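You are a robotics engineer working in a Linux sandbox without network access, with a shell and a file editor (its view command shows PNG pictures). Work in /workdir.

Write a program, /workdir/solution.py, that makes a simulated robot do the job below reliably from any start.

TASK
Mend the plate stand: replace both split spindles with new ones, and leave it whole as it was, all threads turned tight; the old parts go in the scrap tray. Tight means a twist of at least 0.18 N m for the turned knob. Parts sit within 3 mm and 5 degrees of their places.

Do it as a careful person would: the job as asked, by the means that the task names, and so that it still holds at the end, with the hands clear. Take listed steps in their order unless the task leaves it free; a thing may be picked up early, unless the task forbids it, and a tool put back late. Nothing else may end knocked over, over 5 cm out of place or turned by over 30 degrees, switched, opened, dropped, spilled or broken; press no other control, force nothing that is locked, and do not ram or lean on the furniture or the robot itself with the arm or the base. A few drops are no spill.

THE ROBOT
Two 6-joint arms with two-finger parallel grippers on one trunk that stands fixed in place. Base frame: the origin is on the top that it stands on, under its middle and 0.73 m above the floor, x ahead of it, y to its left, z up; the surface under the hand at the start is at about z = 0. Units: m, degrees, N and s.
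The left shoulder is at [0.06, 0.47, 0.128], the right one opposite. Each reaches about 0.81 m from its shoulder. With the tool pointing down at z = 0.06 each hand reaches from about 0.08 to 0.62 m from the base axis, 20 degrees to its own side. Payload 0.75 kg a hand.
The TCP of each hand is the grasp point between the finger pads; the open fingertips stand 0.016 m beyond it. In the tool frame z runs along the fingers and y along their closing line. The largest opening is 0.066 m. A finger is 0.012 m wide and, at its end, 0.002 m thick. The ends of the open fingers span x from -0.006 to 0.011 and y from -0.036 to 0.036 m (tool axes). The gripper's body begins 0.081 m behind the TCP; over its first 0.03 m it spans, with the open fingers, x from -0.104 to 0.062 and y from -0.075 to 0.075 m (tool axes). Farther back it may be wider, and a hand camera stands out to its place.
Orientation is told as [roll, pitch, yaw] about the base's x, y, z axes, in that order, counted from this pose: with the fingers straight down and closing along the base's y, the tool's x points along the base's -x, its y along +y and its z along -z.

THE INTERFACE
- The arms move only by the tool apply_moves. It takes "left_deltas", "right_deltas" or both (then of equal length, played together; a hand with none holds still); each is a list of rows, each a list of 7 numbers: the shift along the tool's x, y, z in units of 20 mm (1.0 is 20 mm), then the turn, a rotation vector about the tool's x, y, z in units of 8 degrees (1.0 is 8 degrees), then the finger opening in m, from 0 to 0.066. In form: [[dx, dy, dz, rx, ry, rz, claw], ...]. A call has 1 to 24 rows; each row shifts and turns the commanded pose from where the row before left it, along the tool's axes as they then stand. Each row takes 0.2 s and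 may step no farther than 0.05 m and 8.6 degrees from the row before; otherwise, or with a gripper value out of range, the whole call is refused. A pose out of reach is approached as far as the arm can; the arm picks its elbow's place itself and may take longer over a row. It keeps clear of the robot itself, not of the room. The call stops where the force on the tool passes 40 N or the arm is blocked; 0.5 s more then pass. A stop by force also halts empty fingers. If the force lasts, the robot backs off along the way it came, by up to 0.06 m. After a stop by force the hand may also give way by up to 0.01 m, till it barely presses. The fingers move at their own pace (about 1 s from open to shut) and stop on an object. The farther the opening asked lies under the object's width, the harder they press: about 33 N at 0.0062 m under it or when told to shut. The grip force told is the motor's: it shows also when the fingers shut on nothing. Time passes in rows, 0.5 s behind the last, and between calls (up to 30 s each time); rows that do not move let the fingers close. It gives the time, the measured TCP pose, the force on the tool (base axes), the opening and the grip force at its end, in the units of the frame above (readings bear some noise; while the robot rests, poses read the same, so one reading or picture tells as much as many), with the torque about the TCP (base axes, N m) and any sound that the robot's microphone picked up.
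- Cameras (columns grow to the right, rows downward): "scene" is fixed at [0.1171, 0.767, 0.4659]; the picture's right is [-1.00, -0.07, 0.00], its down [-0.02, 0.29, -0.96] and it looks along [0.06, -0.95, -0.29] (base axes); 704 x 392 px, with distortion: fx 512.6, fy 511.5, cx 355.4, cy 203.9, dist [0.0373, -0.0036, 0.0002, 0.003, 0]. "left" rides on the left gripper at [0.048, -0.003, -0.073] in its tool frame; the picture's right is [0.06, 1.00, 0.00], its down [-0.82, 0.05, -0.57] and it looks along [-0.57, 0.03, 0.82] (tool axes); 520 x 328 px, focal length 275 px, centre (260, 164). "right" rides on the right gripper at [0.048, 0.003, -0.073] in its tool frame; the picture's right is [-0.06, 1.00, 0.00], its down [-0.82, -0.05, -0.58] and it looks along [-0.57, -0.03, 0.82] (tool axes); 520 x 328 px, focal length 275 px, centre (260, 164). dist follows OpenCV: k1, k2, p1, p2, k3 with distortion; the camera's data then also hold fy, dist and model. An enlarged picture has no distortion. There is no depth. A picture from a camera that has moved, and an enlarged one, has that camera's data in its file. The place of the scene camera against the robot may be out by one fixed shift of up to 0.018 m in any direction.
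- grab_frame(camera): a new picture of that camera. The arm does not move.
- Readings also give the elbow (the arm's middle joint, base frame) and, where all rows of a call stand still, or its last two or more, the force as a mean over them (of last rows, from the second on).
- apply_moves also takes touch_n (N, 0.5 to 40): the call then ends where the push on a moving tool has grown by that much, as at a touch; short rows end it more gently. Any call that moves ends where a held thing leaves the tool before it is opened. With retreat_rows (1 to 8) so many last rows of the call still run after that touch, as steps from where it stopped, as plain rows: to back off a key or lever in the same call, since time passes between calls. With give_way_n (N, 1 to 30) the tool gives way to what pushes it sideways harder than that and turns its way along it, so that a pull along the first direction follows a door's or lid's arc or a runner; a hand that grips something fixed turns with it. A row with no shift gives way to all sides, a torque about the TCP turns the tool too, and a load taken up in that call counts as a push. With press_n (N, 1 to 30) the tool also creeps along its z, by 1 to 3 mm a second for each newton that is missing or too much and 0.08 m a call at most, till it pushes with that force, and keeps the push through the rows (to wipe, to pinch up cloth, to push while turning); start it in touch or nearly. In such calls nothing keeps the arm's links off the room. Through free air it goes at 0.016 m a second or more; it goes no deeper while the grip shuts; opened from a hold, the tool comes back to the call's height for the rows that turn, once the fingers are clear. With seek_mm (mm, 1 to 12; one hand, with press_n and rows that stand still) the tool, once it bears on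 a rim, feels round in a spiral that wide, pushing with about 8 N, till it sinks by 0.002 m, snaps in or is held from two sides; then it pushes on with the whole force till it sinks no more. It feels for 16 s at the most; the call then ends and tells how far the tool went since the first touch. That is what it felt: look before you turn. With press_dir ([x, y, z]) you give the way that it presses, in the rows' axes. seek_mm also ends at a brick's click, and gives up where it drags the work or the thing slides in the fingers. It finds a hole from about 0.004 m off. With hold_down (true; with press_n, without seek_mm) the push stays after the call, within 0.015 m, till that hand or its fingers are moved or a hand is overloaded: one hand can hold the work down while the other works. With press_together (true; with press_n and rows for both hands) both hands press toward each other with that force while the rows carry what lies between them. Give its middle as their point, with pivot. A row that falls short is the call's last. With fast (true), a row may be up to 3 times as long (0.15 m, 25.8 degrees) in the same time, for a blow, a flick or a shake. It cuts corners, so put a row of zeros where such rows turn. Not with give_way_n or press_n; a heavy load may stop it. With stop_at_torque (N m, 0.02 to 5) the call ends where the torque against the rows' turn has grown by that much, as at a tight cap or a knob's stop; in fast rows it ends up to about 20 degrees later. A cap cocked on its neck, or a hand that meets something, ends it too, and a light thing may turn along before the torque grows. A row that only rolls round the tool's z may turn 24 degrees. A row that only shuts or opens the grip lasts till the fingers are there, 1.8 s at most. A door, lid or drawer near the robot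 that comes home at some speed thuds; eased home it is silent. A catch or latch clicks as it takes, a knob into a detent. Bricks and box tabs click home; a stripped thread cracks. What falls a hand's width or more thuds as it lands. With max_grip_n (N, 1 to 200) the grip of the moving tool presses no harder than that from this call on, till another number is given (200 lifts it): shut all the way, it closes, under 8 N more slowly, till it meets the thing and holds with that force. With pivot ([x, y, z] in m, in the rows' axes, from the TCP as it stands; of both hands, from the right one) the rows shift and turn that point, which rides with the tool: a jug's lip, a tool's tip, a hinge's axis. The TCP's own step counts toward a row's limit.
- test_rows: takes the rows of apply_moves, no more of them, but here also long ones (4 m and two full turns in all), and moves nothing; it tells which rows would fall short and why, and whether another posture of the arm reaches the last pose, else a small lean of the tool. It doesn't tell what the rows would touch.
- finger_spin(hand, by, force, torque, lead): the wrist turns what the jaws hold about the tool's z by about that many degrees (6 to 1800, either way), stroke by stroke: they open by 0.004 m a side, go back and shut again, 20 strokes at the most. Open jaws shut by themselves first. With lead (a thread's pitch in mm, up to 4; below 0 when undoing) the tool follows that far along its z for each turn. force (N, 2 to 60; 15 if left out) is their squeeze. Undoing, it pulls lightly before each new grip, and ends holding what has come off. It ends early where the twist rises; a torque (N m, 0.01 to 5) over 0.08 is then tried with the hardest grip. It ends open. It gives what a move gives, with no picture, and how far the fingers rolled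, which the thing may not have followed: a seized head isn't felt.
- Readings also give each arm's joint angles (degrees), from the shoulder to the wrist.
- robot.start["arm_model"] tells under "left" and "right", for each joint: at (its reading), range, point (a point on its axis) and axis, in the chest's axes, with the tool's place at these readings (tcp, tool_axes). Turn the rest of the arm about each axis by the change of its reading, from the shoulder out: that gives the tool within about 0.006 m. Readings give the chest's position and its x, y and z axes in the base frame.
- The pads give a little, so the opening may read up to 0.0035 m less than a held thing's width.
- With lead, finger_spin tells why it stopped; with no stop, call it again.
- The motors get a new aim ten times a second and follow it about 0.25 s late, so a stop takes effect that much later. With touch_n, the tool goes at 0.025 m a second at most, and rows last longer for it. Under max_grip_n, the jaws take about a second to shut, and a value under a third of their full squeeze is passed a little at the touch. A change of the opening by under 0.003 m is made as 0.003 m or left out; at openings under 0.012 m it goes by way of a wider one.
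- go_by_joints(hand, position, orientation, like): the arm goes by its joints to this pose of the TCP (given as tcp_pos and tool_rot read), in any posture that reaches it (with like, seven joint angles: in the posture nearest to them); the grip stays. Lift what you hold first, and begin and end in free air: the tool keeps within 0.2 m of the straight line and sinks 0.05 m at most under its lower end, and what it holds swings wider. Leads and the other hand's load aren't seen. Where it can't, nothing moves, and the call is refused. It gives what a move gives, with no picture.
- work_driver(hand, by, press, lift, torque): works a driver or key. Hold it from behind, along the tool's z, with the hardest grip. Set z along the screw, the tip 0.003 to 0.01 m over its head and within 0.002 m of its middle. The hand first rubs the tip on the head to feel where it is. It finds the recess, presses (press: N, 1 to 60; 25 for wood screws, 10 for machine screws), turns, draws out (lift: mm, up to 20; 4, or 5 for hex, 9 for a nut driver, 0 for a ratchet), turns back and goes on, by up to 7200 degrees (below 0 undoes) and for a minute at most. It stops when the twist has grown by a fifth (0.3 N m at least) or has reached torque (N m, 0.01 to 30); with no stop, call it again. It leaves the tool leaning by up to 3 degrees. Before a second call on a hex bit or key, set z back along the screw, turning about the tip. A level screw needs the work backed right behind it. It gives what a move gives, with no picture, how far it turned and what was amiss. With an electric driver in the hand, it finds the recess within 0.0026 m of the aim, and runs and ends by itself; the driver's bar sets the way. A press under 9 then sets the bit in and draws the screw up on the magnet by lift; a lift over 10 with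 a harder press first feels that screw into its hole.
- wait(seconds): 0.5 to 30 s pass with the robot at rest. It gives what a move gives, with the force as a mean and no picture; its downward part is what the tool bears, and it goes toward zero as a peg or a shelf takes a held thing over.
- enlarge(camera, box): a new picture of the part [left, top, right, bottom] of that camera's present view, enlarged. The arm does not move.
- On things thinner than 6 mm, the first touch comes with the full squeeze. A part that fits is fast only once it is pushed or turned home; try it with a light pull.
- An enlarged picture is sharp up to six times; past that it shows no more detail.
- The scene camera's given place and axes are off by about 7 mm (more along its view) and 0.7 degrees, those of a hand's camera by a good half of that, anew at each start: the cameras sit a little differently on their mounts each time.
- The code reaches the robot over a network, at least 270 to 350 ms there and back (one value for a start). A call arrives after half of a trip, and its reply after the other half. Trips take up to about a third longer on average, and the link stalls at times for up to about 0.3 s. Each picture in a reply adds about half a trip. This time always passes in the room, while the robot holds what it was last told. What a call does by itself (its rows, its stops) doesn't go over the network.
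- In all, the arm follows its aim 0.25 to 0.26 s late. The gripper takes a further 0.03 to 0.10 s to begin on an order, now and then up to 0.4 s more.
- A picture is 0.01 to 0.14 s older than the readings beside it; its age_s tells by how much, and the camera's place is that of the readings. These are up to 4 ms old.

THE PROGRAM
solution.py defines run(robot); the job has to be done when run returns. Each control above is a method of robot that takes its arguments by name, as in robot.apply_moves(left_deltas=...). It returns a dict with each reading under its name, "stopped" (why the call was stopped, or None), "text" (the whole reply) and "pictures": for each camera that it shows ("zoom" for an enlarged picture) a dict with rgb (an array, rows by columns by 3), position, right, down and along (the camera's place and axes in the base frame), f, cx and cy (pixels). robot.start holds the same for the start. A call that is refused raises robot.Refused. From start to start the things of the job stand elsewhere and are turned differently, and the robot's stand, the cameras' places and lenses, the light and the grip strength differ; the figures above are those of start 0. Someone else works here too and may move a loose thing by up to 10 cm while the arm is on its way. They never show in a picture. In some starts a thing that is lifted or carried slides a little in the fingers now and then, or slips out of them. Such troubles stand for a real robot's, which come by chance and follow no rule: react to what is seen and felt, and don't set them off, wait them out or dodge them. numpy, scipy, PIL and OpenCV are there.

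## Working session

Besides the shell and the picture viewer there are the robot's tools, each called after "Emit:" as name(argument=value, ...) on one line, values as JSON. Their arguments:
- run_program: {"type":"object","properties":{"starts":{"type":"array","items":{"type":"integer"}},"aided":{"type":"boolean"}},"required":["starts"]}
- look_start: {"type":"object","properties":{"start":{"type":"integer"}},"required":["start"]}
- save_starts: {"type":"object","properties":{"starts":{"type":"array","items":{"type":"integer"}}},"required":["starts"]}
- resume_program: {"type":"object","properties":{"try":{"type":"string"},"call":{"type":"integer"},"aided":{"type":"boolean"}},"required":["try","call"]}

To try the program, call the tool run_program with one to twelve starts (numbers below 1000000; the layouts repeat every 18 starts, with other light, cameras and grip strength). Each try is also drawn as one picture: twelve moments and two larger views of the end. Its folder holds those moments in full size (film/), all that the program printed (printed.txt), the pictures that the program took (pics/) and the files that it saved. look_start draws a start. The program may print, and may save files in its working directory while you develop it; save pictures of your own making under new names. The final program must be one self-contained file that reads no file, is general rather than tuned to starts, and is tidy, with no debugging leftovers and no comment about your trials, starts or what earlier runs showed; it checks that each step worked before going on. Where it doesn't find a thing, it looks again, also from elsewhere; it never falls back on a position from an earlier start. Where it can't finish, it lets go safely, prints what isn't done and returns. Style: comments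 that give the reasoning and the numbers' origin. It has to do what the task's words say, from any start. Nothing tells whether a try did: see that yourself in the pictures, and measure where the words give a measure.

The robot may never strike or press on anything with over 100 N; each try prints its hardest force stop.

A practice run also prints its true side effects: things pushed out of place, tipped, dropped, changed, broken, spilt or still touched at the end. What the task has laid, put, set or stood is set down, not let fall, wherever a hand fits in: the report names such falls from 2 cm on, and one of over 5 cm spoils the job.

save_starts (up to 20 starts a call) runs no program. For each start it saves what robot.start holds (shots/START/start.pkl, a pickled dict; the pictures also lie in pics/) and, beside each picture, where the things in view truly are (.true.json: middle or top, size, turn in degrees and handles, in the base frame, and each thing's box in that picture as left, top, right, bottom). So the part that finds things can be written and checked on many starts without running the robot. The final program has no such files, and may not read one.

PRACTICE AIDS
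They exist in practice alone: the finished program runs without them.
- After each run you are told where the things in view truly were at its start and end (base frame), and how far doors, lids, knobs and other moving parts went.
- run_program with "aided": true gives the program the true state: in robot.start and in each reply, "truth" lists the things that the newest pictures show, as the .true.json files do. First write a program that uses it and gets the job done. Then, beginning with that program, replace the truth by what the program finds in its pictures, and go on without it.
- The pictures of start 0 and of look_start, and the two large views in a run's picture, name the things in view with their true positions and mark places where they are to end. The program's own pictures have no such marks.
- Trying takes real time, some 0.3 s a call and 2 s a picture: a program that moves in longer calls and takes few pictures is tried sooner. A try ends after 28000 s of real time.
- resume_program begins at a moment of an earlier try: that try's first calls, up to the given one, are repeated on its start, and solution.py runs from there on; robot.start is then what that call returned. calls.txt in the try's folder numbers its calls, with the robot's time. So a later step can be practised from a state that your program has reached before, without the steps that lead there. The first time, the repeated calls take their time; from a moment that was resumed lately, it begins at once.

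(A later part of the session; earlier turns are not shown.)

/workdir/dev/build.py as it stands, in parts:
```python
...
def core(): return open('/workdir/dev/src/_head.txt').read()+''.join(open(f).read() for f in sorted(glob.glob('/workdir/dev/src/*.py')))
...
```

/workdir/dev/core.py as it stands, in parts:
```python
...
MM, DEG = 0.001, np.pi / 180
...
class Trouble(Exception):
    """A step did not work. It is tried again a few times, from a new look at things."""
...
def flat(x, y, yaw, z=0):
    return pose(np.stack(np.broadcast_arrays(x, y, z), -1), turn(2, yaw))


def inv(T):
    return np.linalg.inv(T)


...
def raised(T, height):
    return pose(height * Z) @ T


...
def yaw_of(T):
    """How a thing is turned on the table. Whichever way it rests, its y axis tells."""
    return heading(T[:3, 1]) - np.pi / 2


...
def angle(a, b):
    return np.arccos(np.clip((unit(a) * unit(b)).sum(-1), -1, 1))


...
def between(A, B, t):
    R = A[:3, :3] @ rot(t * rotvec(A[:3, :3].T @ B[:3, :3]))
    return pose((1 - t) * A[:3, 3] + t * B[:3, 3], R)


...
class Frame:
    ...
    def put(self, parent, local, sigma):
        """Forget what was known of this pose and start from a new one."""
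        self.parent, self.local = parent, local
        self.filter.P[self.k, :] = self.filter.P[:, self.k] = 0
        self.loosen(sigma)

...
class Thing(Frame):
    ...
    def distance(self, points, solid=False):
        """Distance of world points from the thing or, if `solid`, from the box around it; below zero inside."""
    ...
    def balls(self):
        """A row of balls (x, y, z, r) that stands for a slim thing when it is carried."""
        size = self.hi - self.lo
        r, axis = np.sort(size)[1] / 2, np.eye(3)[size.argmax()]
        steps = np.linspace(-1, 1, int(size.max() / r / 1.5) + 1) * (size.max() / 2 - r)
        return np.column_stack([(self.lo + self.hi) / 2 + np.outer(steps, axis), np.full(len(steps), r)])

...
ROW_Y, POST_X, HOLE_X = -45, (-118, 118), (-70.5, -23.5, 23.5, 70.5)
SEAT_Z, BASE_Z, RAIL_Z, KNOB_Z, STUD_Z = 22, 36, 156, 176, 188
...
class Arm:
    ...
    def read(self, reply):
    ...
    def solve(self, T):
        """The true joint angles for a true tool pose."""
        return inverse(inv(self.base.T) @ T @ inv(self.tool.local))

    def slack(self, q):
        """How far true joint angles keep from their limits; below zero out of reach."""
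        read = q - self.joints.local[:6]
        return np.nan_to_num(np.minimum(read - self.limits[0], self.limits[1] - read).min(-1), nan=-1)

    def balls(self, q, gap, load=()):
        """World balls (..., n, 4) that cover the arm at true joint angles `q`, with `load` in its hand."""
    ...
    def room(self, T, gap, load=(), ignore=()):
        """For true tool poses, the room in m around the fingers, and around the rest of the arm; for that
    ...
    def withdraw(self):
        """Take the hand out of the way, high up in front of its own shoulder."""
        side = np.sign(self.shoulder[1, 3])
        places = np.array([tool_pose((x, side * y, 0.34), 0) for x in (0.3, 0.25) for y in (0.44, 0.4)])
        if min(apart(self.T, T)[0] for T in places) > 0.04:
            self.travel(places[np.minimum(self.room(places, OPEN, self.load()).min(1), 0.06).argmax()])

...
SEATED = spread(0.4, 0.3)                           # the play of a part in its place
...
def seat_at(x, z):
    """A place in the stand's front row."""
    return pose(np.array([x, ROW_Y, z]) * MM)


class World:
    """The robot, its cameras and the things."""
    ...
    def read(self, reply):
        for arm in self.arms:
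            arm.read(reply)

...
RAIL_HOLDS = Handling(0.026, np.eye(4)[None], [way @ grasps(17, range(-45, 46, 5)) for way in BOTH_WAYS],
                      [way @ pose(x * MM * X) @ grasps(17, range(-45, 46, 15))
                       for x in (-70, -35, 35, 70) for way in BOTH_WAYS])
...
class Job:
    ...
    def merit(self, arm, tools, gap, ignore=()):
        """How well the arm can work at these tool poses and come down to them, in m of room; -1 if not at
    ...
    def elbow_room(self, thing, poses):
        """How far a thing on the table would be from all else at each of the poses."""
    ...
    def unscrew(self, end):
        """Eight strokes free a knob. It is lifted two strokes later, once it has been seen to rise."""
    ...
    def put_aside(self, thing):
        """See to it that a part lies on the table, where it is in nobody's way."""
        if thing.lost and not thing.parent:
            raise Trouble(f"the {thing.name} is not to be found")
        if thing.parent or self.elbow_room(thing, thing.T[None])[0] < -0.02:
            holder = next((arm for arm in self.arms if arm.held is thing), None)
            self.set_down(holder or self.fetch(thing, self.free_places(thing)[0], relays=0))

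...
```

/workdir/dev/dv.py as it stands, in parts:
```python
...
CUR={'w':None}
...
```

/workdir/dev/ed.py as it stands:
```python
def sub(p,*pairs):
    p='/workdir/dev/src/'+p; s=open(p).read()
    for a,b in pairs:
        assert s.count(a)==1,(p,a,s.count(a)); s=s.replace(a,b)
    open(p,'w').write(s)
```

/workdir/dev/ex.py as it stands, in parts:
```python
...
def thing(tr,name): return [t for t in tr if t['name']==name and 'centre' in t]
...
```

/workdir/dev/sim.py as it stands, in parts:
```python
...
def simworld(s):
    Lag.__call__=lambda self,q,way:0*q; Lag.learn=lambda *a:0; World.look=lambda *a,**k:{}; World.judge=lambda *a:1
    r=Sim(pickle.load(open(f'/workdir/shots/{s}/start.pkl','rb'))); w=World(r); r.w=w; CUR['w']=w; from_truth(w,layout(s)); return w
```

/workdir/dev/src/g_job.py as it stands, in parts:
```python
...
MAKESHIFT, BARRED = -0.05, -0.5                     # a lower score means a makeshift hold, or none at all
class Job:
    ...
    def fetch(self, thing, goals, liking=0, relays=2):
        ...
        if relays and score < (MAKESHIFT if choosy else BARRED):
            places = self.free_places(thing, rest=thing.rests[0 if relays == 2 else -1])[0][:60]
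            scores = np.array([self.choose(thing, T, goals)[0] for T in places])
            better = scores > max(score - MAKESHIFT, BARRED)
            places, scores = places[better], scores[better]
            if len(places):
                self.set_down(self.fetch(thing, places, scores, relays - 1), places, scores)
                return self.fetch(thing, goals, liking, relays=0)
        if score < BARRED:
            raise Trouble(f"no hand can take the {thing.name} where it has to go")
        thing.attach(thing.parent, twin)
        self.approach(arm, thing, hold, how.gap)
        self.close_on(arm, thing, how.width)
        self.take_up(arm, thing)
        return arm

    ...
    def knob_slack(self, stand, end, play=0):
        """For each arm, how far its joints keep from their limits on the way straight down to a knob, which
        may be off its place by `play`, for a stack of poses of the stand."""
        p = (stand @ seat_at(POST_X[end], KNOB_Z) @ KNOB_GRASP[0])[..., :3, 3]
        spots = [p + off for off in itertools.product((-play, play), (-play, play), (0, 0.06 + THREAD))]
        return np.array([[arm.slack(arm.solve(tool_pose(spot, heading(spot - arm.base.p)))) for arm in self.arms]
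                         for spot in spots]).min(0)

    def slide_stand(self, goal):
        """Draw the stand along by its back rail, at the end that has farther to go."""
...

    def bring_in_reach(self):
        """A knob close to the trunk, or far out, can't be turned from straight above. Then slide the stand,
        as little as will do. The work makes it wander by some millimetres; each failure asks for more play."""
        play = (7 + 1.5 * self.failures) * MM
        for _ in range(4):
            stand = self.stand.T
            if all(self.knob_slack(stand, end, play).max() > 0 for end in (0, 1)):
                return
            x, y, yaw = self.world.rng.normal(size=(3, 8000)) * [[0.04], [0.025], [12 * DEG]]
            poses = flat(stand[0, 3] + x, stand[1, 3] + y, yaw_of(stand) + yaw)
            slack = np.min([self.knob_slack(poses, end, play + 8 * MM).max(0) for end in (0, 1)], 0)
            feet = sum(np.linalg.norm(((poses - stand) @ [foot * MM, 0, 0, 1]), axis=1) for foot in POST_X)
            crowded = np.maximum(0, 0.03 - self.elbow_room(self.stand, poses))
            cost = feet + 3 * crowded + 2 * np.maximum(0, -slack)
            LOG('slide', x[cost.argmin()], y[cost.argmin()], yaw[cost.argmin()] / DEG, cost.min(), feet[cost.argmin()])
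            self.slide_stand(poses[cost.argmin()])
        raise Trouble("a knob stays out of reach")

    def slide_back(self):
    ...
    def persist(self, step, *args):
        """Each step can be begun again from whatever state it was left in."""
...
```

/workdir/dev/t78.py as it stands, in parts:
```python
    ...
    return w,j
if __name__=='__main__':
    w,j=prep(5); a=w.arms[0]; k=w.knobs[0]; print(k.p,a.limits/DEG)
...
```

View /workdir/pics/s.jpg

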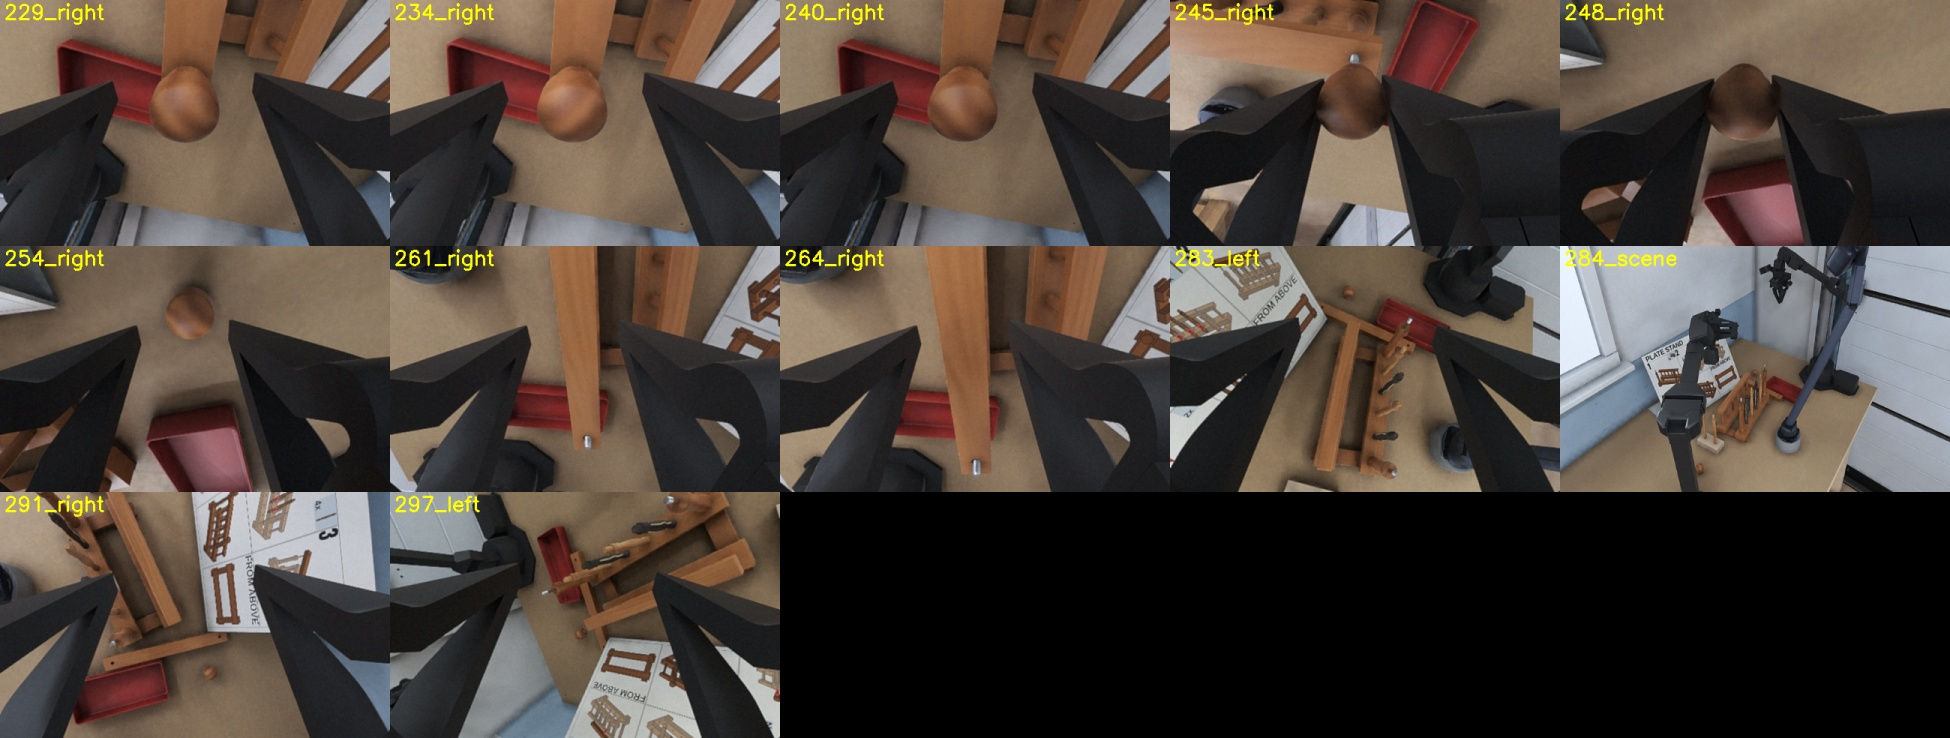

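```bash
cd /workdir/dev; export OPENBLAS_NUM_THREADS=1; cat > t93.py <<'E'
from sim import *
import sys
builtins.LOG=lambda *a:print('   ',*a) if a[0] in('TROUBLE','slide','slid') else None
def scene(rail=(.277,-.206,-3)):
    w=simworld(1); j=Job(w); w.floor=0; World.calibrate=lambda *a:None; w.anchored={a.camera for a in w.arms}; j.home=w.stand.T
    for t in w.loose: t.lost=None
    w.overviews=9; j.holes=[0,2]
    w.stand.put(None,flat(.234,-.024,-81*DEG),SEATED)
    w.rail.put(None,flat(*rail[:2],rail[2]*DEG),SEATED); w.knobs[0].put(None,flat(.209,.3,0),SEATED); w.knobs[1].put(None,flat(.352,-.285,0),SEATED)
    w.tray.put(None,flat(.159,-.261,-93*DEG),SEATED)
    for t in w.spares: t.placed=False
    for a in w.arms: a.withdraw()
    return w,j
if __name__=='__main__':
    w,j=scene(); how=RAIL_HOLDS; arm=w.arms[1]; goal=w.stand.T@seat_at(0,RAIL_Z)
    print('elbow room',j.elbow_room(w.rail,w.rail.T[None]))
    for f in(0,6):
        j.failures=f
        for arm in w.arms:
            here=j.merit(arm,w.rail.T@how.holds,how.gap,[w.rail]); there=j.merit(arm,goal@how.holds,how.gap,[w.rail])
            print(f,arm.name,'here',(here>-1).sum(),'there',(there>-1).sum(),'both',((here>-1)&(there>-1)).sum())
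    arm=w.arms[1]
    for h in how.holds:
        T=w.rail.T@h; q=arm.solve(T); r=arm.room(T[None],how.gap,ignore=[w.rail])[0]; r2=arm.room(raised(T,.06)[None],how.gap,ignore=[w.rail])[0]
        if abs(round(angle(h[:3,2],-Z)/DEG)%15)<1:
            B=arm.balls(np.nan_to_num(q),how.gap); who=min(((t.distance(B[:,:3])-B[:,3]).min(),t.name,(t.distance(B[:,:3])-B[:,3]).argmin()) for t in w.known if t is not w.rail)
            print('x %4.0f dir %5.2f xax %5.2f'%(h[0,3]*1000,h[0,2],h[0,0]),'slack %5.1f'%(arm.slack(q)/DEG),r*1000,r2*1000,who[1:],'%.0f'%(who[0]*1000))
E
python3 t93.py
```

```text
elbow room [-0.]
0 left here 0 there 24 both 0
0 right here 0 there 53 both 0
6 left here 0 there 24 both 0
6 right here 0 there 53 both 0
x    4 dir -0.71 xax -0.71 slack  34.1 [  5.13 -38.45] [  4.77 -17.87] ('leaflet', np.int64(25)) -38
x    3 dir -0.50 xax -0.87 slack  37.6 [  6.34 -16.29] [ 4.96 13.71] ('leaflet', np.int64(24)) -16
x    3 dir -0.26 xax -0.97 slack  32.6 [  3.78 -14.93] [ 5.87 36.04] ('plate stand', np.int64(37)) -15
x    2 dir  0.00 xax -1.00 slack  26.2 [  5.13 -13.81] [4.69 7.06] ('plate stand', np.int64(33)) -14
x    1 dir  0.26 xax -0.97 slack  18.5 [  1.17 -26.47] [  7.37 -18.97] ('plate stand', np.int64(41)) -26
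x    0 dir  0.50 xax -0.87 slack  10.1 [ -5.56 -24.34] [  5.53 -19.79] ('plate stand', np.int64(37)) -24
x   -1 dir  0.71 xax -0.71 slack   2.0 [-11.56 -23.72] [ -4.75 -23.38] ('plate stand', np.int64(33)) -24
x   -4 dir  0.71 xax  0.71 slack   1.4 [-10.21 -30.18] [ -0.41 -22.68] ('plate stand', np.int64(34)) -30
x   -3 dir  0.50 xax  0.87 slack   9.4 [ -6.98 -31.55] [ 11.6  -24.05] ('plate stand', np.int64(30)) -32
x   -3 dir  0.26 xax  0.97 slack  17.9 [ -0.45 -27.94] [  6.78 -20.44] ('plate stand', np.int64(26)) -28
x   -2 dir  0.00 xax  1.00 slack  25.6 [  2.93 -22.15] [  4.95 -14.65] ('plate stand', np.int64(22)) -22
x   -1 dir -0.26 xax  0.97 slack  30.5 [  4.81 -15.8 ] [ 5.92 -2.9 ] ('plate stand', np.int64(22)) -16
x   -0 dir -0.50 xax  0.87 slack  23.0 [  4.84 -14.08] [ 5.   31.11] ('plate stand', np.int64(30)) -14
x    1 dir -0.71 xax  0.71 slack  18.9 [ 5.08 -6.16] [ 5.97 25.7 ] ('plate stand', np.int64(26)) -6
x  -66 dir -0.71 xax -0.71 slack  34.8 [ -4.6  -13.95] [  5.57 -10.71] ('plate stand', np.int64(37)) -14
x  -67 dir -0.50 xax -0.87 slack  30.1 [ -5.05 -16.06] [-2.28 -4.28] ('plate stand', np.int64(33)) -16
x  -67 dir -0.26 xax -0.97 slack  23.8 [-10.15 -26.93] [-10.15 -18.93] ('plate stand', np.int64(41)) -27
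x  -68 dir  0.00 xax -1.00 slack  15.6 [-14.68 -26.  ] [-14.68 -18.5 ] ('plate stand', np.int64(37)) -26
x  -69 dir  0.26 xax -0.97 slack   6.2 [ -7.81 -27.52] [ -7.81 -20.02] ('plate stand', np.int64(33)) -28
x  -70 dir  0.50 xax -0.87 slack  -3.6 [-28.82 -28.82] [-28.82 -28.82] ('plate stand', np.int64(29)) -27
x  -71 dir  0.71 xax -0.71 slack -12.4 [-99.05 -99.05] [-99.05 -99.05] ('plate stand', np.int64(25)) -20
x   66 dir  0.71 xax  0.71 slack  14.5 [  3.58 -26.74] [  1.04 -27.09] ('plate stand', np.int64(22)) -27
x   67 dir  0.50 xax  0.87 slack  21.2 [  6.34 -18.56] [  8.58 -18.56] ('plate stand', np.int64(22)) -19
x   67 dir  0.26 xax  0.97 slack  28.0 [  5.58 -18.6 ] [13.99 -1.12] ('plate stand', np.int64(30)) -19
x   68 dir  0.00 xax  1.00 slack  34.1 [  5.5 -14. ] [22.21 31.01] ('plate stand', np.int64(26)) -14
x   69 dir -0.26 xax  0.97 slack  25.5 [ 4.81 -1.9 ] [32.02 24.59] ('leaflet', np.int64(39)) -2
x   70 dir -0.50 xax  0.87 slack  20.5 [  2.23 -30.81] [32.23 -0.81] ('leaflet', np.int64(39)) -31
x   71 dir -0.71 xax  0.71 slack  18.5 [-14.42 -54.52] [ 15.58 -34.42] ('leaflet', np.int64(38)) -55
x  -31 dir -0.71 xax -0.71 slack  38.2 [ -8.11 -18.28] [-2.04 10.  ] ('plate stand', np.int64(41)) -18
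x  -32 dir -0.50 xax -0.87 slack  34.1 [ -9.48 -21.33] [ 6.74 19.71] ('plate stand', np.int64(37)) -21
x  -32 dir -0.26 xax -0.97 slack  28.4 [ -7.33 -20.88] [13.44  1.17] ('plate stand', np.int64(33)) -21
x  -33 dir  0.00 xax -1.00 slack  21.2 [ -4.6  -31.58] [  2.97 -24.08] ('plate stand', np.int64(41)) -32
x  -34 dir  0.26 xax -0.97 slack  12.6 [ -9.36 -31.75] [ -9.36 -24.25] ('plate stand', np.int64(37)) -32
x  -35 dir  0.50 xax -0.87 slack   3.4 [-14.75 -31.67] [-14.75 -24.17] ('plate stand', np.int64(33)) -32
x  -36 dir  0.71 xax -0.71 slack  -5.1 [-40.84 -40.84] [-40.84 -40.84] ('plate stand', np.int64(29)) -31
x   31 dir  0.71 xax  0.71 slack   8.2 [ -1.15 -28.38] [  3.04 -28.38] ('plate stand', np.int64(26)) -28
x   32 dir  0.50 xax  0.87 slack  15.6 [  3.86 -25.65] [  3.58 -25.65] ('plate stand', np.int64(26)) -26
x   32 dir  0.26 xax  0.97 slack  23.2 [  5.2  -31.19] [  4.3  -23.69] ('plate stand', np.int64(22)) -31
x   33 dir  0.00 xax  1.00 slack  30.1 [  5.5  -14.25] [ 7.51 -3.89] ('plate stand', np.int64(30)) -14
x   34 dir -0.26 xax  0.97 slack  27.8 [ 4.81 -6.43] [10.21 28.5 ] ('plate stand', np.int64(30)) -6
x   35 dir -0.50 xax  0.87 slack  21.6 [ 4.84 -0.62] [14.53 29.38] ('leaflet', np.int64(39)) -1
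x   36 dir -0.71 xax  0.71 slack  18.6 [  5.6 -32.6] [21.38 -4.58] ('leaflet', np.int64(45)) -33
x   39 dir -0.71 xax -0.71 slack  29.7 [  7.72 -67.43] [ 20.38 -38.65] ('leaflet', np.int64(25)) -67
x   38 dir -0.50 xax -0.87 slack  39.1 [  6.34 -43.84] [ 13.79 -16.49] ('leaflet', np.int64(25)) -44
x   38 dir -0.26 xax -0.97 slack  36.2 [  5.58 -15.99] [ 9.99 14.01] ('leaflet', np.int64(24)) -16
x   37 dir  0.00 xax -1.00 slack  30.6 [  5.5  -13.28] [ 7.12 40.86] ('plate stand', np.int64(37)) -13
x   36 dir  0.26 xax -0.97 slack  23.8 [  4.81 -12.76] [ 3.85 11.26] ('plate stand', np.int64(37)) -13
x   35 dir  0.50 xax -0.87 slack  16.2 [  2.95 -13.78] [  2.43 -13.78] ('plate stand', np.int64(41)) -14
x   34 dir  0.71 xax -0.71 slack   8.7 [ -1.08 -29.31] [  3.52 -29.31] ('plate stand', np.int64(41)) -29
x  -39 dir  0.71 xax  0.71 slack  -5.7 [-45.52 -45.52] [-45.52 -45.52] ('plate stand', np.int64(38)) -22
x  -38 dir  0.50 xax  0.87 slack   2.8 [-13.38 -26.15] [-13.38 -18.65] ('plate stand', np.int64(34)) -26
x  -38 dir  0.26 xax  0.97 slack  11.9 [ -4.6  -24.08] [ -4.14 -16.58] ('plate stand', np.int64(30)) -24
x  -37 dir  0.00 xax  1.00 slack  20.6 [ -4.6 -19.2] [  6.9 -11.7] ('plate stand', np.int64(26)) -19
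x  -36 dir -0.26 xax  0.97 slack  28.0 [ -6.36 -19.83] [ 11.98 -10.96] ('plate stand', np.int64(26)) -20
x  -35 dir -0.50 xax  0.87 slack  24.6 [ -8.66 -17.73] [1.87 3.97] ('plate stand', np.int64(34)) -18
x  -34 dir -0.71 xax  0.71 slack  19.4 [ -8.81 -17.86] [-3.34 11.46] ('plate stand', np.int64(30)) -18
x   74 dir -0.71 xax -0.71 slack  24.9 [ -6.71 -70.48] [ 23.29 -68.84] ('leaflet', np.int64(25)) -70
x   73 dir -0.50 xax -0.87 slack  34.7 [  6.34 -69.72] [ 36.36 -44.04] ('leaflet', np.int64(25)) -70
x   73 dir -0.26 xax -0.97 slack  39.5 [  5.58 -43.54] [ 30.49 -16.18] ('leaflet', np.int64(25)) -44
x   72 dir  0.00 xax -1.00 slack  34.5 [  5.5  -12.43] [20.73 17.93] ('plate stand', np.int64(41)) -12
x   71 dir  0.26 xax -0.97 slack  28.5 [  4.81 -20.41] [12.87 31.63] ('plate stand', np.int64(41)) -20
x   70 dir  0.50 xax -0.87 slack  21.7 [  4.84 -21.57] [ 4.92 19.35] ('plate stand', np.int64(37)) -22
x   69 dir  0.71 xax -0.71 slack  15.0 [  2.93 -21.6 ] [-1.83  5.01] ('plate stand', np.int64(33)) -22
x  -74 dir  0.71 xax  0.71 slack -13.0 [-103.75 -103.75] [-103.75 -103.75] ('scrap tray', np.int64(25)) -23
x  -73 dir  0.50 xax  0.87 slack  -4.3 [-34.52 -34.52] [-34.52 -34.52] ('plate stand', np.int64(38)) -16
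x  -73 dir  0.26 xax  0.97 slack   5.4 [-12.15 -23.21] [-12.15 -15.42] ('plate stand', np.int64(38)) -23
x  -72 dir  0.00 xax  1.00 slack  15.0 [-13.98 -22.24] [-13.98 -14.74] ('plate stand', np.int64(34)) -22
x  -71 dir -0.26 xax  0.97 slack  23.2 [ -6.39 -23.82] [ -6.39 -16.32] ('plate stand', np.int64(30)) -24
x  -70 dir -0.50 xax  0.87 slack  26.6 [ -5.41 -23.73] [ -1.24 -13.09] ('plate stand', np.int64(26)) -24
x  -69 dir -0.71 xax  0.71 slack  20.1 [ -6.41 -16.08] [  6.17 -10.92] ('plate stand', np.int64(22)) -16
```

```bash
cd /workdir/dev; cat harness_057.py; echo -----; cat live.py; sed -n '236,258p' ../runs/060_start919/calls.txt | tr '\n' ';'; grep -l "slipped" ../runs/0[4-6]*/printed.txt ../runs/0[4-6]*/log.txt 2>/dev/null | tr '\n' ' '
```

```text
import os; os.environ['OPENBLAS_NUM_THREADS']='1'
import sys; sys.path.insert(0,'/workdir/dev')
import live
PLANS={817:{11:0.25},820:{9:0.25}}
RELAY={819:{11:25}}
def run(robot):
    n=live.number(); live.inject(PLANS.get(n,{})); live.force_relay(RELAY.get(n,{})); live.full(robot)
-----
from dv import *
_examine=World.examine
def examine(w,v):
    n=w.robot.n; t0=time.process_time()
    dump(f'v{n:04d}.gz',w,view=v,truth=w.robot.truth)
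    _examine(w,v)
    cv2.imwrite(f'o{n:04d}.jpg',overlay(w,v,str(n))[...,::-1])
World.examine=examine
def report(w):
    out=[]
    for t in w.loose:
        name=NAMES[t.name][0]; c=[x for x in w.robot.alltruth.get(name,[])]
        if not t.placed: out.append(f'{t.name}: none'); continue
        if not c: out.append(f'{t.name}: no truth'); continue
        p=apply(t.T,(t.lo+t.hi)/2) if t is not w.leaflet else apply(t.T@inv(t.rests[0]),(0,.097,0))
        x=min(c,key=lambda x:np.linalg.norm(p[:2]-x['centre'][:2]))
        sym=1 if t in(w.stand,w.leaflet) else 2; dy=((sym*(heading(t.T[:3,0])/DEG-x['yaw'])+180)%360-180)/sym
        out.append(f"{t.name[-6:]}{'?' if t.lost else ''} {np.linalg.norm(p[:2]-x['centre'][:2])*1000:.0f}/{dy:.0f}")
    return ' | '.join(out)
def start(robot):
    w=World(Spy(robot)); CUR['w']=w; return w

_persist=Job.persist
def persist(j,step,*a):
    k=[(s[1],s[2:]) for s in j.steps()].index((step,a)); dump(f'step{k}.gz',j.world,job=j); t=j.world.robot.t
    try: _persist(j,step,*a)
    except Exception as e:
        traceback.print_exc(limit=-4); dump('fail.gz',j.world,job=j); say('FAILED',k,step.__name__,repr(e)); raise
    LOG('DID',k,step.__name__,round(j.world.robot.t-t),report(j.world) if j.world.robot.truth else '')
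Job.persist=persist
_back=Job.back_off
def back_off(j):
    import sys
    e=sys.exc_info()[1]; CUR.setdefault('troubles',[]).append(f'#{j.world.robot.n} {e}'); traceback.print_exc(limit=-3); _back(j)
Job.back_off=back_off
def finish(w): say(w.robot.n,'calls',round(w.robot.t),'s; cpu',round(time.process_time()),CUR.get('troubles',''))
def full(robot):
    quiet(); spy=Spy(robot); init=World.__init__
    def grab(w,r): CUR['w']=w; init(w,r)
    World.__init__=grab
    core.run(spy); finish(CUR['w'])
def cont(robot,run,first,last=99,hook=None):
    quiet(); w,more=resume(robot,run,f'step{first}'); j=more['job']
    if hook: hook(j)
    try:
        for s in j.steps()[first:last]: LOG('STEP',s[0]); j.persist(*s[1:])
    except Exception as e: pass
    j.leave(); finish(w)
def inject(plan):
    """practice only: plan = {step number: fraction of the carrying path at which the fingers open}"""
    play=Arm.play; travel=Arm.travel; pers=Job.persist
    def persist(j,step,*a):
        CUR['k']=[(s[1],s[2:]) for s in j.steps()].index((step,a)); pers(j,step,*a)
    def trav(arm,T,*a,**k):
        if arm.held and CUR.get('k') in plan:
            f=plan.pop(CUR['k']); path=arm.legs(arm.route(arm.solve(T),.025),.03)
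            arm.play(path[:max(1,int(f*len(path)))]); LOG('INJECT drop',arm.held.name,arm.held.middle*1000)
            arm.robot.apply_moves(**{arm.name+'_deltas':[[0]*6+[arm.gap+.012]]*3})
            arm.send([[0]*7]*3)
            LOG('still held?',arm.gap)
        travel(arm,T,*a,**k)
    Job.persist=persist; Arm.travel=trav
def number(): return int(os.getcwd().split('start')[-1])
def force_relay(steps):
    """practice only: at these steps the first pick of the knob from the table must use a tilted hold"""
    choose=Job.choose; seen={}
    def ch(j,thing,T,goals,liking=0):
        k=CUR.get('k')
        if k in steps and thing in j.world.knobs and np.linalg.norm(seen.setdefault(k,T[:3,3].copy())-T[:3,3])<.02:
            old=TURNING.liking.copy(); TURNING.liking[angle(TURNING.holds[:,:3,2],-Z)<steps[k]*DEG]=-2
            try: return choose(j,thing,T,goals,liking)
            finally: TURNING.liking[:]=old
        return choose(j,thing,T,goals,liking)
    Job.choose=ch
def force_unlearn(steps):
    pers=Job.persist
    def persist(j,step,*a):
        if [(s[1],s[2:]) for s in j.steps()].index((step,a)) in steps: j.world.upsets=2
        pers(j,step,*a)
    Job.persist=persist
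236 497.0 s apply_moves;237 498.4 s apply_moves;238 500.7 s apply_moves;239 502.9 s apply_moves;240 504.1 s apply_moves;241 510.0 s apply_moves;242 511.6 s apply_moves;243 512.6 s apply_moves;244 513.6 s apply_moves;245 513.9 s grab_frame;246 517.0 s grab_frame;247 529.2 s apply_moves;248 530.8 s apply_moves;249 532.6 s apply_moves;250 538.3 s apply_moves;251 539.3 s apply_moves;252 540.3 s apply_moves;253 540.6 s grab_frame;254 547.4 s apply_moves;255 550.8 s apply_moves;256 551.8 s apply_moves;257 552.8 s apply_moves;258 553.1 s grab_frame;../runs/040_start102/printed.txt ../runs/043_start305/printed.txt ../runs/046_start420/printed.txt ../runs/046_start421/printed.txt ../runs/046_start422/printed.txt ../runs/046_start423/printed.txt ../runs/046_start424/printed.txt ../runs/046_start425/printed.txt ../runs/049_start601/printed.txt ../runs/049_start602/printed.txt ../runs/049_start603/printed.txt ../runs/049_start604/printed.txt ../runs/049_start605/printed.txt ../runs/049_start606/printed.txt ../runs/049_start607/printed.txt ../runs/050_start606/printed.txt ../runs/050_start608/printed.txt ../runs/050_start612/printed.txt ../runs/050_start613/printed.txt ../runs/050_start614/printed.txt ../runs/057_start817/printed.txt ../runs/057_start820/printed.txt ../runs/060_start919/printed.txt ../runs/040_start102/log.txt ../runs/043_start305/log.txt ../runs/046_start420/log.txt ../runs/046_start421/log.txt ../runs/046_start422/log.txt ../runs/046_start423/log.txt ../runs/046_start424/log.txt ../runs/046_start425/log.txt ../runs/049_start601/log.txt ../runs/049_start602/log.txt ../runs/049_start603/log.txt ../runs/049_start604/log.txt ../runs/049_start605/log.txt ../runs/049_start606/log.txt ../runs/049_start607/log.txt ../runs/050_start606/log.txt ../runs/050_start608/log.txt ../runs/050_start612/log.txt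 ../runs/050_start613/log.txt ../runs/050_start614/log.txt ../runs/057_start817/log.txt ../runs/057_start820/log.txt 
```

```bash
cd /workdir/runs; for f in 04[0-9]_*/log.txt 05[0-9]_*/log.txt; do if grep -q -E "TROUBLE.*slipped" $f; then echo "$f: $(grep -E 'INJECT drop|TROUBLE.*slipped' $f | cut -c1-90 | tr '\n' '|')"; fi; done; sed -n '226,241p' 060_start919/calls.txt | tr '\n' ';'; python3 - <<'E'
import json,glob,re
for run in sorted(glob.glob('/workdir/runs/0[45]*/log.txt')):
    log=open(run).read()
    for m in re.finditer(r'#(\d+) TROUBLE \w+ the top rail slipped',log):
        n=int(m[1]); out=[]
        try:
            for l in open(run.replace('log.txt','truth.jsonl')):
                k,T=json.loads(l)
                r=[t for t in T if t[0]=='top rail']
                if r and k>n: out.append((k,r[0][1:])); break
        except FileNotFoundError: pass
        print(run[14:26],n,'INJ' if 'INJECT drop top rail' in log else 'real',out)
E
```

```text
043_start305/log.txt: #220 TROUBLE put_aside the top rail slipped out of the left hand|
046_start420/log.txt: #105 INJECT drop knob [326.04 162.64 121.17]|#107 TROUBLE unscrew the knob slipped out of the left hand|#351 INJECT drop new spindle [175.4   39.11 165.74]|#353 TROUBLE insert the new spindle slipped out of the left hand|
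046_start421/log.txt: #210 INJECT drop old spindle [ 368.03 -122.65  214.92]|#212 TROUBLE scrap the old spindle slipped out of the right hand|
046_start422/log.txt: #203 INJECT drop top rail [ 400.17 -251.35  202.41]|#205 TROUBLE put_aside the top rail slipped out of the right hand|#361 INJECT drop new spindle [182.49  42.84 116.77]|
046_start423/log.txt: #162 INJECT drop knob [ 263.83 -237.34  167.11]|#164 TROUBLE unscrew the knob slipped out of the right hand|#334 INJECT drop old spindle [ 127.12 -224.4   226.24]|#336 TROUBLE scrap the old spindle slipped out of the right hand|
046_start424/log.txt: #264 INJECT drop new spindle [258.61  83.21 139.3 ]|#266 TROUBLE insert the new spindle slipped out of the left hand|
046_start425/log.txt: #214 INJECT drop old spindle [343.22  -2.25 258.3 ]|#216 TROUBLE scrap the old spindle slipped out of the right hand|
049_start601/log.txt: #438 INJECT drop top rail [ 377.92 -341.1    67.34]|#440 TROUBLE replace_rail the top rail slipped out of the right hand|
049_start602/log.txt: #113 INJECT drop knob [251.86 186.32  54.98]|#115 TROUBLE unscrew the knob slipped out of the left hand|
049_start603/log.txt: #423 INJECT drop knob [280.04 148.99  59.9 ]|#425 TROUBLE screw_on the knob slipped out of the left hand|
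049_start604/log.txt: #178 INJECT drop knob [ 239.04 -379.16   57.32]|#180 TROUBLE unscrew the knob slipped out of the right hand|#382 INJECT drop top rail [ 382.75 -309.35   99.66]|#384 TROUBLE replace_rail the top rail slipped out of the right hand|
049_start605/log.txt: #271 INJECT drop new spindle [327.98 183.32 146.34]|#273 TROUBLE insert the new spindle slipped out of the left hand|
049_start606/log.txt: #211 INJECT drop top rail [382.54  59.14 146.72]|#213 TROUBLE put_aside the top rail slipped out of the right hand|#586 INJECT drop knob [ 249.12 -328.72   84.07]|#588 TROUBLE screw_on the knob slipped out of the right hand|
049_start607/log.txt: #346 TROUBLE replace_rail the top rail slipped out of the right hand|
050_start606/log.txt: #365 TROUBLE replace_rail the top rail slipped out of the right hand|#581 INJECT drop knob [ 254.55 -330.71   83.77]|#583 TROUBLE screw_on the knob slipped out of the right hand|
050_start608/log.txt: #391 TROUBLE replace_rail the top rail slipped out of the left hand|
050_start612/log.txt: #428 INJECT drop knob [303.47 174.05 129.46]|#430 TROUBLE screw_on the knob slipped out of the left hand|
050_start613/log.txt: #107 INJECT drop knob [230.7  272.03 120.18]|#109 TROUBLE unscrew the knob slipped out of the left hand|#611 INJECT drop knob [ 341.7  -244.24  110.44]|#613 TROUBLE screw_on the knob slipped out of the right hand|
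050_start614/log.txt: #378 INJECT drop top rail [325.82 194.56 152.33]|#380 TROUBLE replace_rail the top rail slipped out of the left hand|
057_start817/log.txt: #415 TROUBLE replace_rail the top rail slipped out of the left hand|#636 INJECT drop knob [ 359.21 -321.19   87.55]|#638 TROUBLE screw_on the knob slipped out of the right hand|
057_start820/log.txt: #366 INJECT drop top rail [ 324.43 -257.82  106.86]|#368 TROUBLE replace_rail the top rail slipped out of the right hand|
226 480.7 s apply_moves;227 481.0 s grab_frame;228 482.9 s apply_moves;229 483.9 s apply_moves;230 485.0 s apply_moves;231 486.0 s apply_moves;232 487.0 s apply_moves;233 488.6 s apply_moves;234 491.0 s apply_moves;235 495.6 s apply_moves;236 497.0 s apply_moves;237 498.4 s apply_moves;238 500.7 s apply_moves;239 502.9 s apply_moves;240 504.1 s apply_moves;241 510.0 s apply_moves;043_start305 220 real [(221, [[0.303, 0.295, 0.01], 173.0, 0])]
046_start422 205 INJ [(206, [[0.385, -0.256, 0.02], -68.0, 91])]
049_start601 440 INJ [(441, [[0.381, -0.343, 0.01], -119.0, 0])]
049_start604 384 INJ [(385, [[0.379, -0.306, 0.01], 96.0, 0])]
049_start606 213 INJ [(214, [[0.381, 0.067, 0.01], -102.0, 0])]
049_start607 346 real [(347, [[0.349, -0.379, 0.01], -122.0, 0])]
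050_start606 365 real [(366, [[0.309, -0.346, 0.01], 176.0, 0])]
050_start608 391 real [(392, [[0.214, 0.236, 0.01], 17.0, 0])]
050_start614 380 INJ [(381, [[0.37, 0.17, 0.013], 92.0, 90])]
057_start817 415 real [(416, [[0.224, 0.281, 0.01], -162.0, 0])]
057_start820 368 INJ [(369, [[0.321, -0.26, 0.04], -159.0, 0])]
```

```bash
cd /workdir/dev; export OPENBLAS_NUM_THREADS=1; rm -rf src_v6; cp -r src src_v6; PYTHONPATH=. python3 - <<'E'
from ed import sub
sub('g_job.py',('''        if score < BARRED:
            raise Trouble(f"no hand can take the {thing.name} where it has to go")
''','''        if score < BARRED:
            self.slide_clear(thing)
            raise Trouble(f"no hand can take the {thing.name} where it has to go")
'''),
('''    def bring_in_reach(self):
        """A knob close to the trunk, or far out, can't be turned from straight above. Then slide the stand,
        as little as will do. The work makes it wander by some millimetres; each failure asks for more play."""
        play = (7 + 1.5 * self.failures) * MM
        for _ in range(4):
            stand = self.stand.T
            if all(self.knob_slack(stand, end, play).max() > 0 for end in (0, 1)):
                return
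            x, y, yaw = self.world.rng.normal(size=(3, 8000)) * [[0.04], [0.025], [12 * DEG]]
            poses = flat(stand[0, 3] + x, stand[1, 3] + y, yaw_of(stand) + yaw)
            slack = np.min([self.knob_slack(poses, end, play + 8 * MM).max(0) for end in (0, 1)], 0)
            feet = sum(np.linalg.norm(((poses - stand) @ [foot * MM, 0, 0, 1]), axis=1) for foot in POST_X)
            crowded = np.maximum(0, 0.03 - self.elbow_room(self.stand, poses))
            cost = feet + 3 * crowded + 2 * np.maximum(0, -slack)
            LOG('slide', x[cost.argmin()], y[cost.argmin()], yaw[cost.argmin()] / DEG, cost.min(), feet[cost.argmin()])
            self.slide_stand(poses[cost.argmin()])
        raise Trouble("a knob stays out of reach")
''','''    def slide_least(self, penalty):
        """Slide the stand as little as will do to a free place. `penalty` tells for a stack of its poses
        what else counts against each, in m of the way that its feet go."""
        stand = self.stand.T
        x, y, yaw = self.world.rng.normal(size=(3, 8000)) * [[0.04], [0.025], [12 * DEG]]
        poses = flat(stand[0, 3] + x, stand[1, 3] + y, yaw_of(stand) + yaw)
        feet = sum(np.linalg.norm(((poses - stand) @ [foot * MM, 0, 0, 1]), axis=1) for foot in POST_X)
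        crowded = np.maximum(0, 0.03 - self.elbow_room(self.stand, poses))
        cost = feet + 3 * crowded + penalty(poses)
        LOG('slide', x[cost.argmin()], y[cost.argmin()], yaw[cost.argmin()] / DEG, cost.min(), feet[cost.argmin()])
        self.slide_stand(poses[cost.argmin()])

    def bring_in_reach(self):
        """A knob close to the trunk, or far out, can't be turned from straight above; then the stand is slid.
        The work makes it wander by some millimetres; each failure asks for more play."""
        def shortfall(poses, play):
            return np.maximum(0, -np.min([self.knob_slack(poses, end, play).max(0) for end in (0, 1)], 0))

        play = (7 + 1.5 * self.failures) * MM
        for _ in range(4):
            if not shortfall(self.stand.T, play):
                return
            self.slide_least(lambda poses: 2 * shortfall(poses, play + 8 * MM))
        raise Trouble("a knob stays out of reach")

    def slide_clear(self, thing):
        """The gripper's body stands out 75 mm to each side, so the stand may keep it from a part that has
        come to lie beside it. Then slide the stand off, and farther after each failure."""
        def shortfall(poses):
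            spots = (inv(poses) @ [*thing.middle, 1])[..., :2]
            outside = np.maximum(self.stand.lo[:2] - spots, spots - self.stand.hi[:2])
            return np.maximum(0, 0.075 + 0.01 * self.failures - np.linalg.norm(np.maximum(outside, 0), axis=-1))

        if thing.parent is not self.stand and shortfall(self.stand.T):
            self.slide_least(lambda poses: 6 * shortfall(poses))
'''))
E
python3 build.py; cat > t94.py <<'E'
from t93 import *
w,j=scene()
for f,a in((j.replace_rail,()),(j.screw_on,(0,)),(j.screw_on,(1,)),(j.slide_back,())):
    t=time.time(); j.persist(f,*a); print(f.__name__,'ok',w.stand.p*1000,yaw_of(w.stand.T)/DEG,'%.0fs'%(time.time()-t))
E
python3 t94.py
```

```text
    slide -0.0018495916517661285 0.02772847648703344 -1.355533220804171 0.12475785711648255 0.05585821430717922
    TROUBLE replace_rail no hand can take the top rail where it has to go
Trying again: no hand can take the top rail where it has to go.
replace_rail ok [232.15   3.73   0.  ] -82.35553322080416 31s
screw_on ok [232.15   3.73   0.  ] -82.35553322080416 2s
screw_on ok [232.15   3.73   0.  ] -82.35553322080416 2s
    slid 0.0814872049714676 21.355533220804176
    slid 0.0 0.0
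slide_back ok [205. -39.   0.] -60.99999999999999 0s
```

```bash
cd /workdir/dev; export OPENBLAS_NUM_THREADS=1; cat > t95.py <<'E'
"""parts that have come to lie close to the stand"""
from sim import *
import sys,copy,io
ev=[]
builtins.LOG=lambda *a:ev.append('slide %.0f,%.0f,%.0f'%(a[1]*1e3,a[2]*1e3,a[3])) if a[0]=='slide' else ev.append(str(a[2])[:14]) if a[0]=='TROUBLE' else None
core.print=lambda *a:None
def clone(w,j):
    st=w.robot.start; w.robot.start=None; w2,j2=pickle.loads(pickle.dumps((w,j))); w.robot.start=st; CUR['w']=w2; return w2,j2
rng=np.random.default_rng(int(sys.argv[1]))
for s in map(int,sys.argv[2:]):
    w=simworld(s); j=Job(w); w.floor=0; World.calibrate=lambda *a:None; w.anchored={a.camera for a in w.arms}; j.home=w.stand.T
    for t in w.loose: t.lost=None
    w.overviews=9; j.holes=[0,2]
    j.unscrew(0); j.unscrew(1); j.put_aside(w.rail)
    for t in w.spares: t.placed=False
    print('layout',s,flush=True)
    for what in('rail','rail','knob'):
        w2,j2=clone(w,j); t=w2.rail if what=='rail' else w2.knobs[0]; ev.clear()
        if what!='rail': w2.rail.put(w2.stand,seat_at(0,RAIL_Z),SEATED)
        x,y,a=rng.uniform((.1,-.38,0),(.42,.38,7),(20000,3)).T; P=flat(x,y,a)
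        ok=(j2.elbow_room(t,P)>.002)&(w2.stand.distance(P[:,:3,3]+.02*Z,solid=True)<(.05 if what=='rail' else .035))
        if what=='rail': ok&=np.cos(a-yaw_of(t.T))>.5
        if not ok.any(): print('   none'); continue
        T=P[ok][0]; t.put(None,T,SEATED); t0=time.time(); ss=j2.slide_stand
        def slide(goal): ev.append('room %.0f'%(1000*j2.elbow_room(w2.stand,np.array([between(w2.stand.T,goal,k) for k in(.3,.6,1)])).min())); ss(goal)
        j2.slide_stand=slide
        try:
            j2.persist(*((j2.replace_rail,) if what=='rail' else (j2.screw_on,0))); res='ok'
        except Trouble as e: res='FAIL'
        print('   ',what,np.round(T[:2,3]*1000),'%.0f'%(yaw_of(T)/DEG),'stand',np.round((inv(w.stand.T)@T)[:2,3]*1000),res,ev,'%.0fs'%(time.time()-t0),flush=True)
E
(timeout 560 python3 t95.py 1 0 1 2 3 4 5 6 7 8 > /tmp/a.txt 2>&1 &) ; timeout 560 python3 t95.py 2 9 10 11 12 13 14 15 16 17 > /tmp/b.txt 2>&1; sleep 5; cat /tmp/a.txt /tmp/b.txt
```

```text
layout 0
    rail [245.  77.] 39 stand [-124. -122.] ok [] 2s
    rail [338. 138.] 38 stand [-185.  -29.] ok [] 6s
    knob [ 261. -154.] 13 stand [ 107. -106.] ok ['slide 23,8,12', 'room -11', 'no hand can ta'] 17s
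layout 1
    rail [170. 134.] 4 stand [-174.  -40.] ok ['slide 45,-18,-21', 'room 21', 'no hand can ta'] 34s
    rail [136. 130.] 1 stand [-177.  -74.] ok ['slide 33,-19,-10', 'room 14', 'no hand can ta'] 31s
    knob [ 144. -113.] 26 stand [  64. -108.] ok ['slide 30,20,6', 'room 10', 'no hand can ta'] 16s
layout 2
    rail [195. 113.] 23 stand [-142.  -87.] ok ['slide 12,-39,-16', 'room -4', 'no hand can ta'] 40s
    rail [226. 153.] 13 stand [-187.  -64.] ok [] 6s
    knob [325. 119.] -122 stand [-170.   40.] ok [] 11s
layout 3
    rail [104. -37.] 78 stand [ -30. -113.] ok ['slide 39,2,3', 'room 9', 'no hand can ta'] 34s
    rail [103. -47.] 79 stand [ -20. -112.] ok ['slide 47,-4,15', 'room 16', 'no hand can ta', 'slide 8,-0,-1', 'room 8', 'no hand can ta'] 66s
    knob [120. -79.] -187 stand [ 10. -91.] ok ['slide 57,14,15', 'room 6', 'no hand can ta'] 15s
layout 4
    rail [230.  82.] 62 stand [-135. -106.] ok [] 2s
    rail [223.  95.] 75 stand [-149. -111.] ok [] 4s
    knob [290. 120.] -149 stand [-162.  -40.] ok [] 11s
layout 5
    rail [268. 376.] -234 stand [ 172. -104.] ok [] 2s
    rail [393.  41.] 55 stand [-183.  -67.] ok [] 4s
    knob [143. 179.] -22 stand [51. 96.] ok ['slide 44,0,-19', 'room 18', 'no hand can ta', 'slide -26,13,-13', 'room 32'] 18s
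layout 6
    rail [400.  -5.] -85 stand [ -7. 111.] ok ['slide -41,2,-3', 'room 22', 'no hand can ta'] 23s
    rail [406. -23.] -90 stand [ 13. 113.] ok [] 3s
    knob [180. 119.] 88 stand [-174.  -79.] ok [] 10s
layout 7
    rail [213. -15.] -267 stand [-12. -98.] ok ['slide 53,-3,3', 'room -9', 'no hand can ta'] 29s
    rail [231. 163.] 28 stand [-189.  -76.] ok [] 5s
    knob [ 207. -125.] -49 stand [  98. -106.] ok ['slide 28,7,9', 'room 3', 'no hand can ta'] 17s
layout 8
    rail [409. 138.] -197 stand [-163.   98.] ok [] 2s
    rail [293. 139.] -177 stand [-182.  -17.] ok [] 5s
    knob [ 251. -182.] 40 stand [ 129. -109.] ok ['slide 11,24,11', 'room 6', 'no hand can ta'] 16s
layout 9
    rail [332.  83.] -199 stand [-179.   98.] ok [] 5s
    rail [348.  73.] -184 stand [-170.  115.] ok ['slide -19,-13,4', 'room 16', 'no hand can ta', 'slide -4,-3,1', 'room 24', 'no hand can ta', 'slide -13,1,1', 'room 24', 'no hand can ta', 'slide -3,-1,2', 'room 19', 'no hand can ta'] 100s
    knob [199.  79.] -116 stand [-163.  -34.] ok ['slide 7,-45,6', 'room -6', 'no hand can ta', 'slide 3,29,-5', 'room -1'] 16s
layout 10
    rail [233.  77.] -135 stand [ -54. -118.] ok ['slide 29,-2,-12', 'room 19', 'no hand can ta'] 22s
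    rail [413. -52.] -122 stand [-59. 103.] ok ['slide -32,14,17', 'room 24', 'no hand can ta'] 22s
    knob [409. -59.] 31 stand [-51. 104.] ok [] 12s
layout 11
    rail [219. -23.] 59 stand [  43. -111.] ok ['slide 32,-7,14', 'room 17', 'no hand can ta'] 27s
    rail [189. -66.] 59 stand [  95. -117.] ok ['slide 20,-0,13', 'room 20', 'no hand can ta'] 26s
    knob [300. 115.] 49 stand [-116. -104.] ok [] 13s
layout 12
    rail [100. 112.] -103 stand [-141. -116.] ok [] 3s
    rail [ 100. -154.] -91 stand [ 125. -115.] FAIL ['slide 23,-9,7', 'room 30', 'no hand can ta', 'slide 9,1,1', 'room 30', 'no hand can ta', 'slide 11,-0,0', 'room 30', 'no hand can ta', 'slide 7,0,2', 'room 29', 'no hand can ta', 'slide 14,-2,-3', 'room 29', 'no hand can ta', 'slide 6,6,3', 'room 29', 'no hand can ta', 'slide 4,3,3', 'room 24', 'no hand can ta'] 165s
    knob [ 108. -104.] 63 stand [  75. -108.] ok ['slide 38,-8,6', 'room 29', 'no hand can ta'] 16s
layout 13
    rail [ 107. -109.] -83 stand [  92. -120.] ok ['slide 19,-2,8', 'room 27', 'no hand can ta'] 30s
    rail [ 109. -134.] -76 stand [ 116. -114.] ok ['slide 21,-3,8', 'room 22', 'no hand can ta'] 30s
    knob [129. -80.] 31 stand [  60. -103.] ok ['slide 34,3,15', 'room 22', 'no hand can ta'] 18s
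layout 14
    rail [203.  68.] 53 stand [ -90. -120.] ok [] 4s
```

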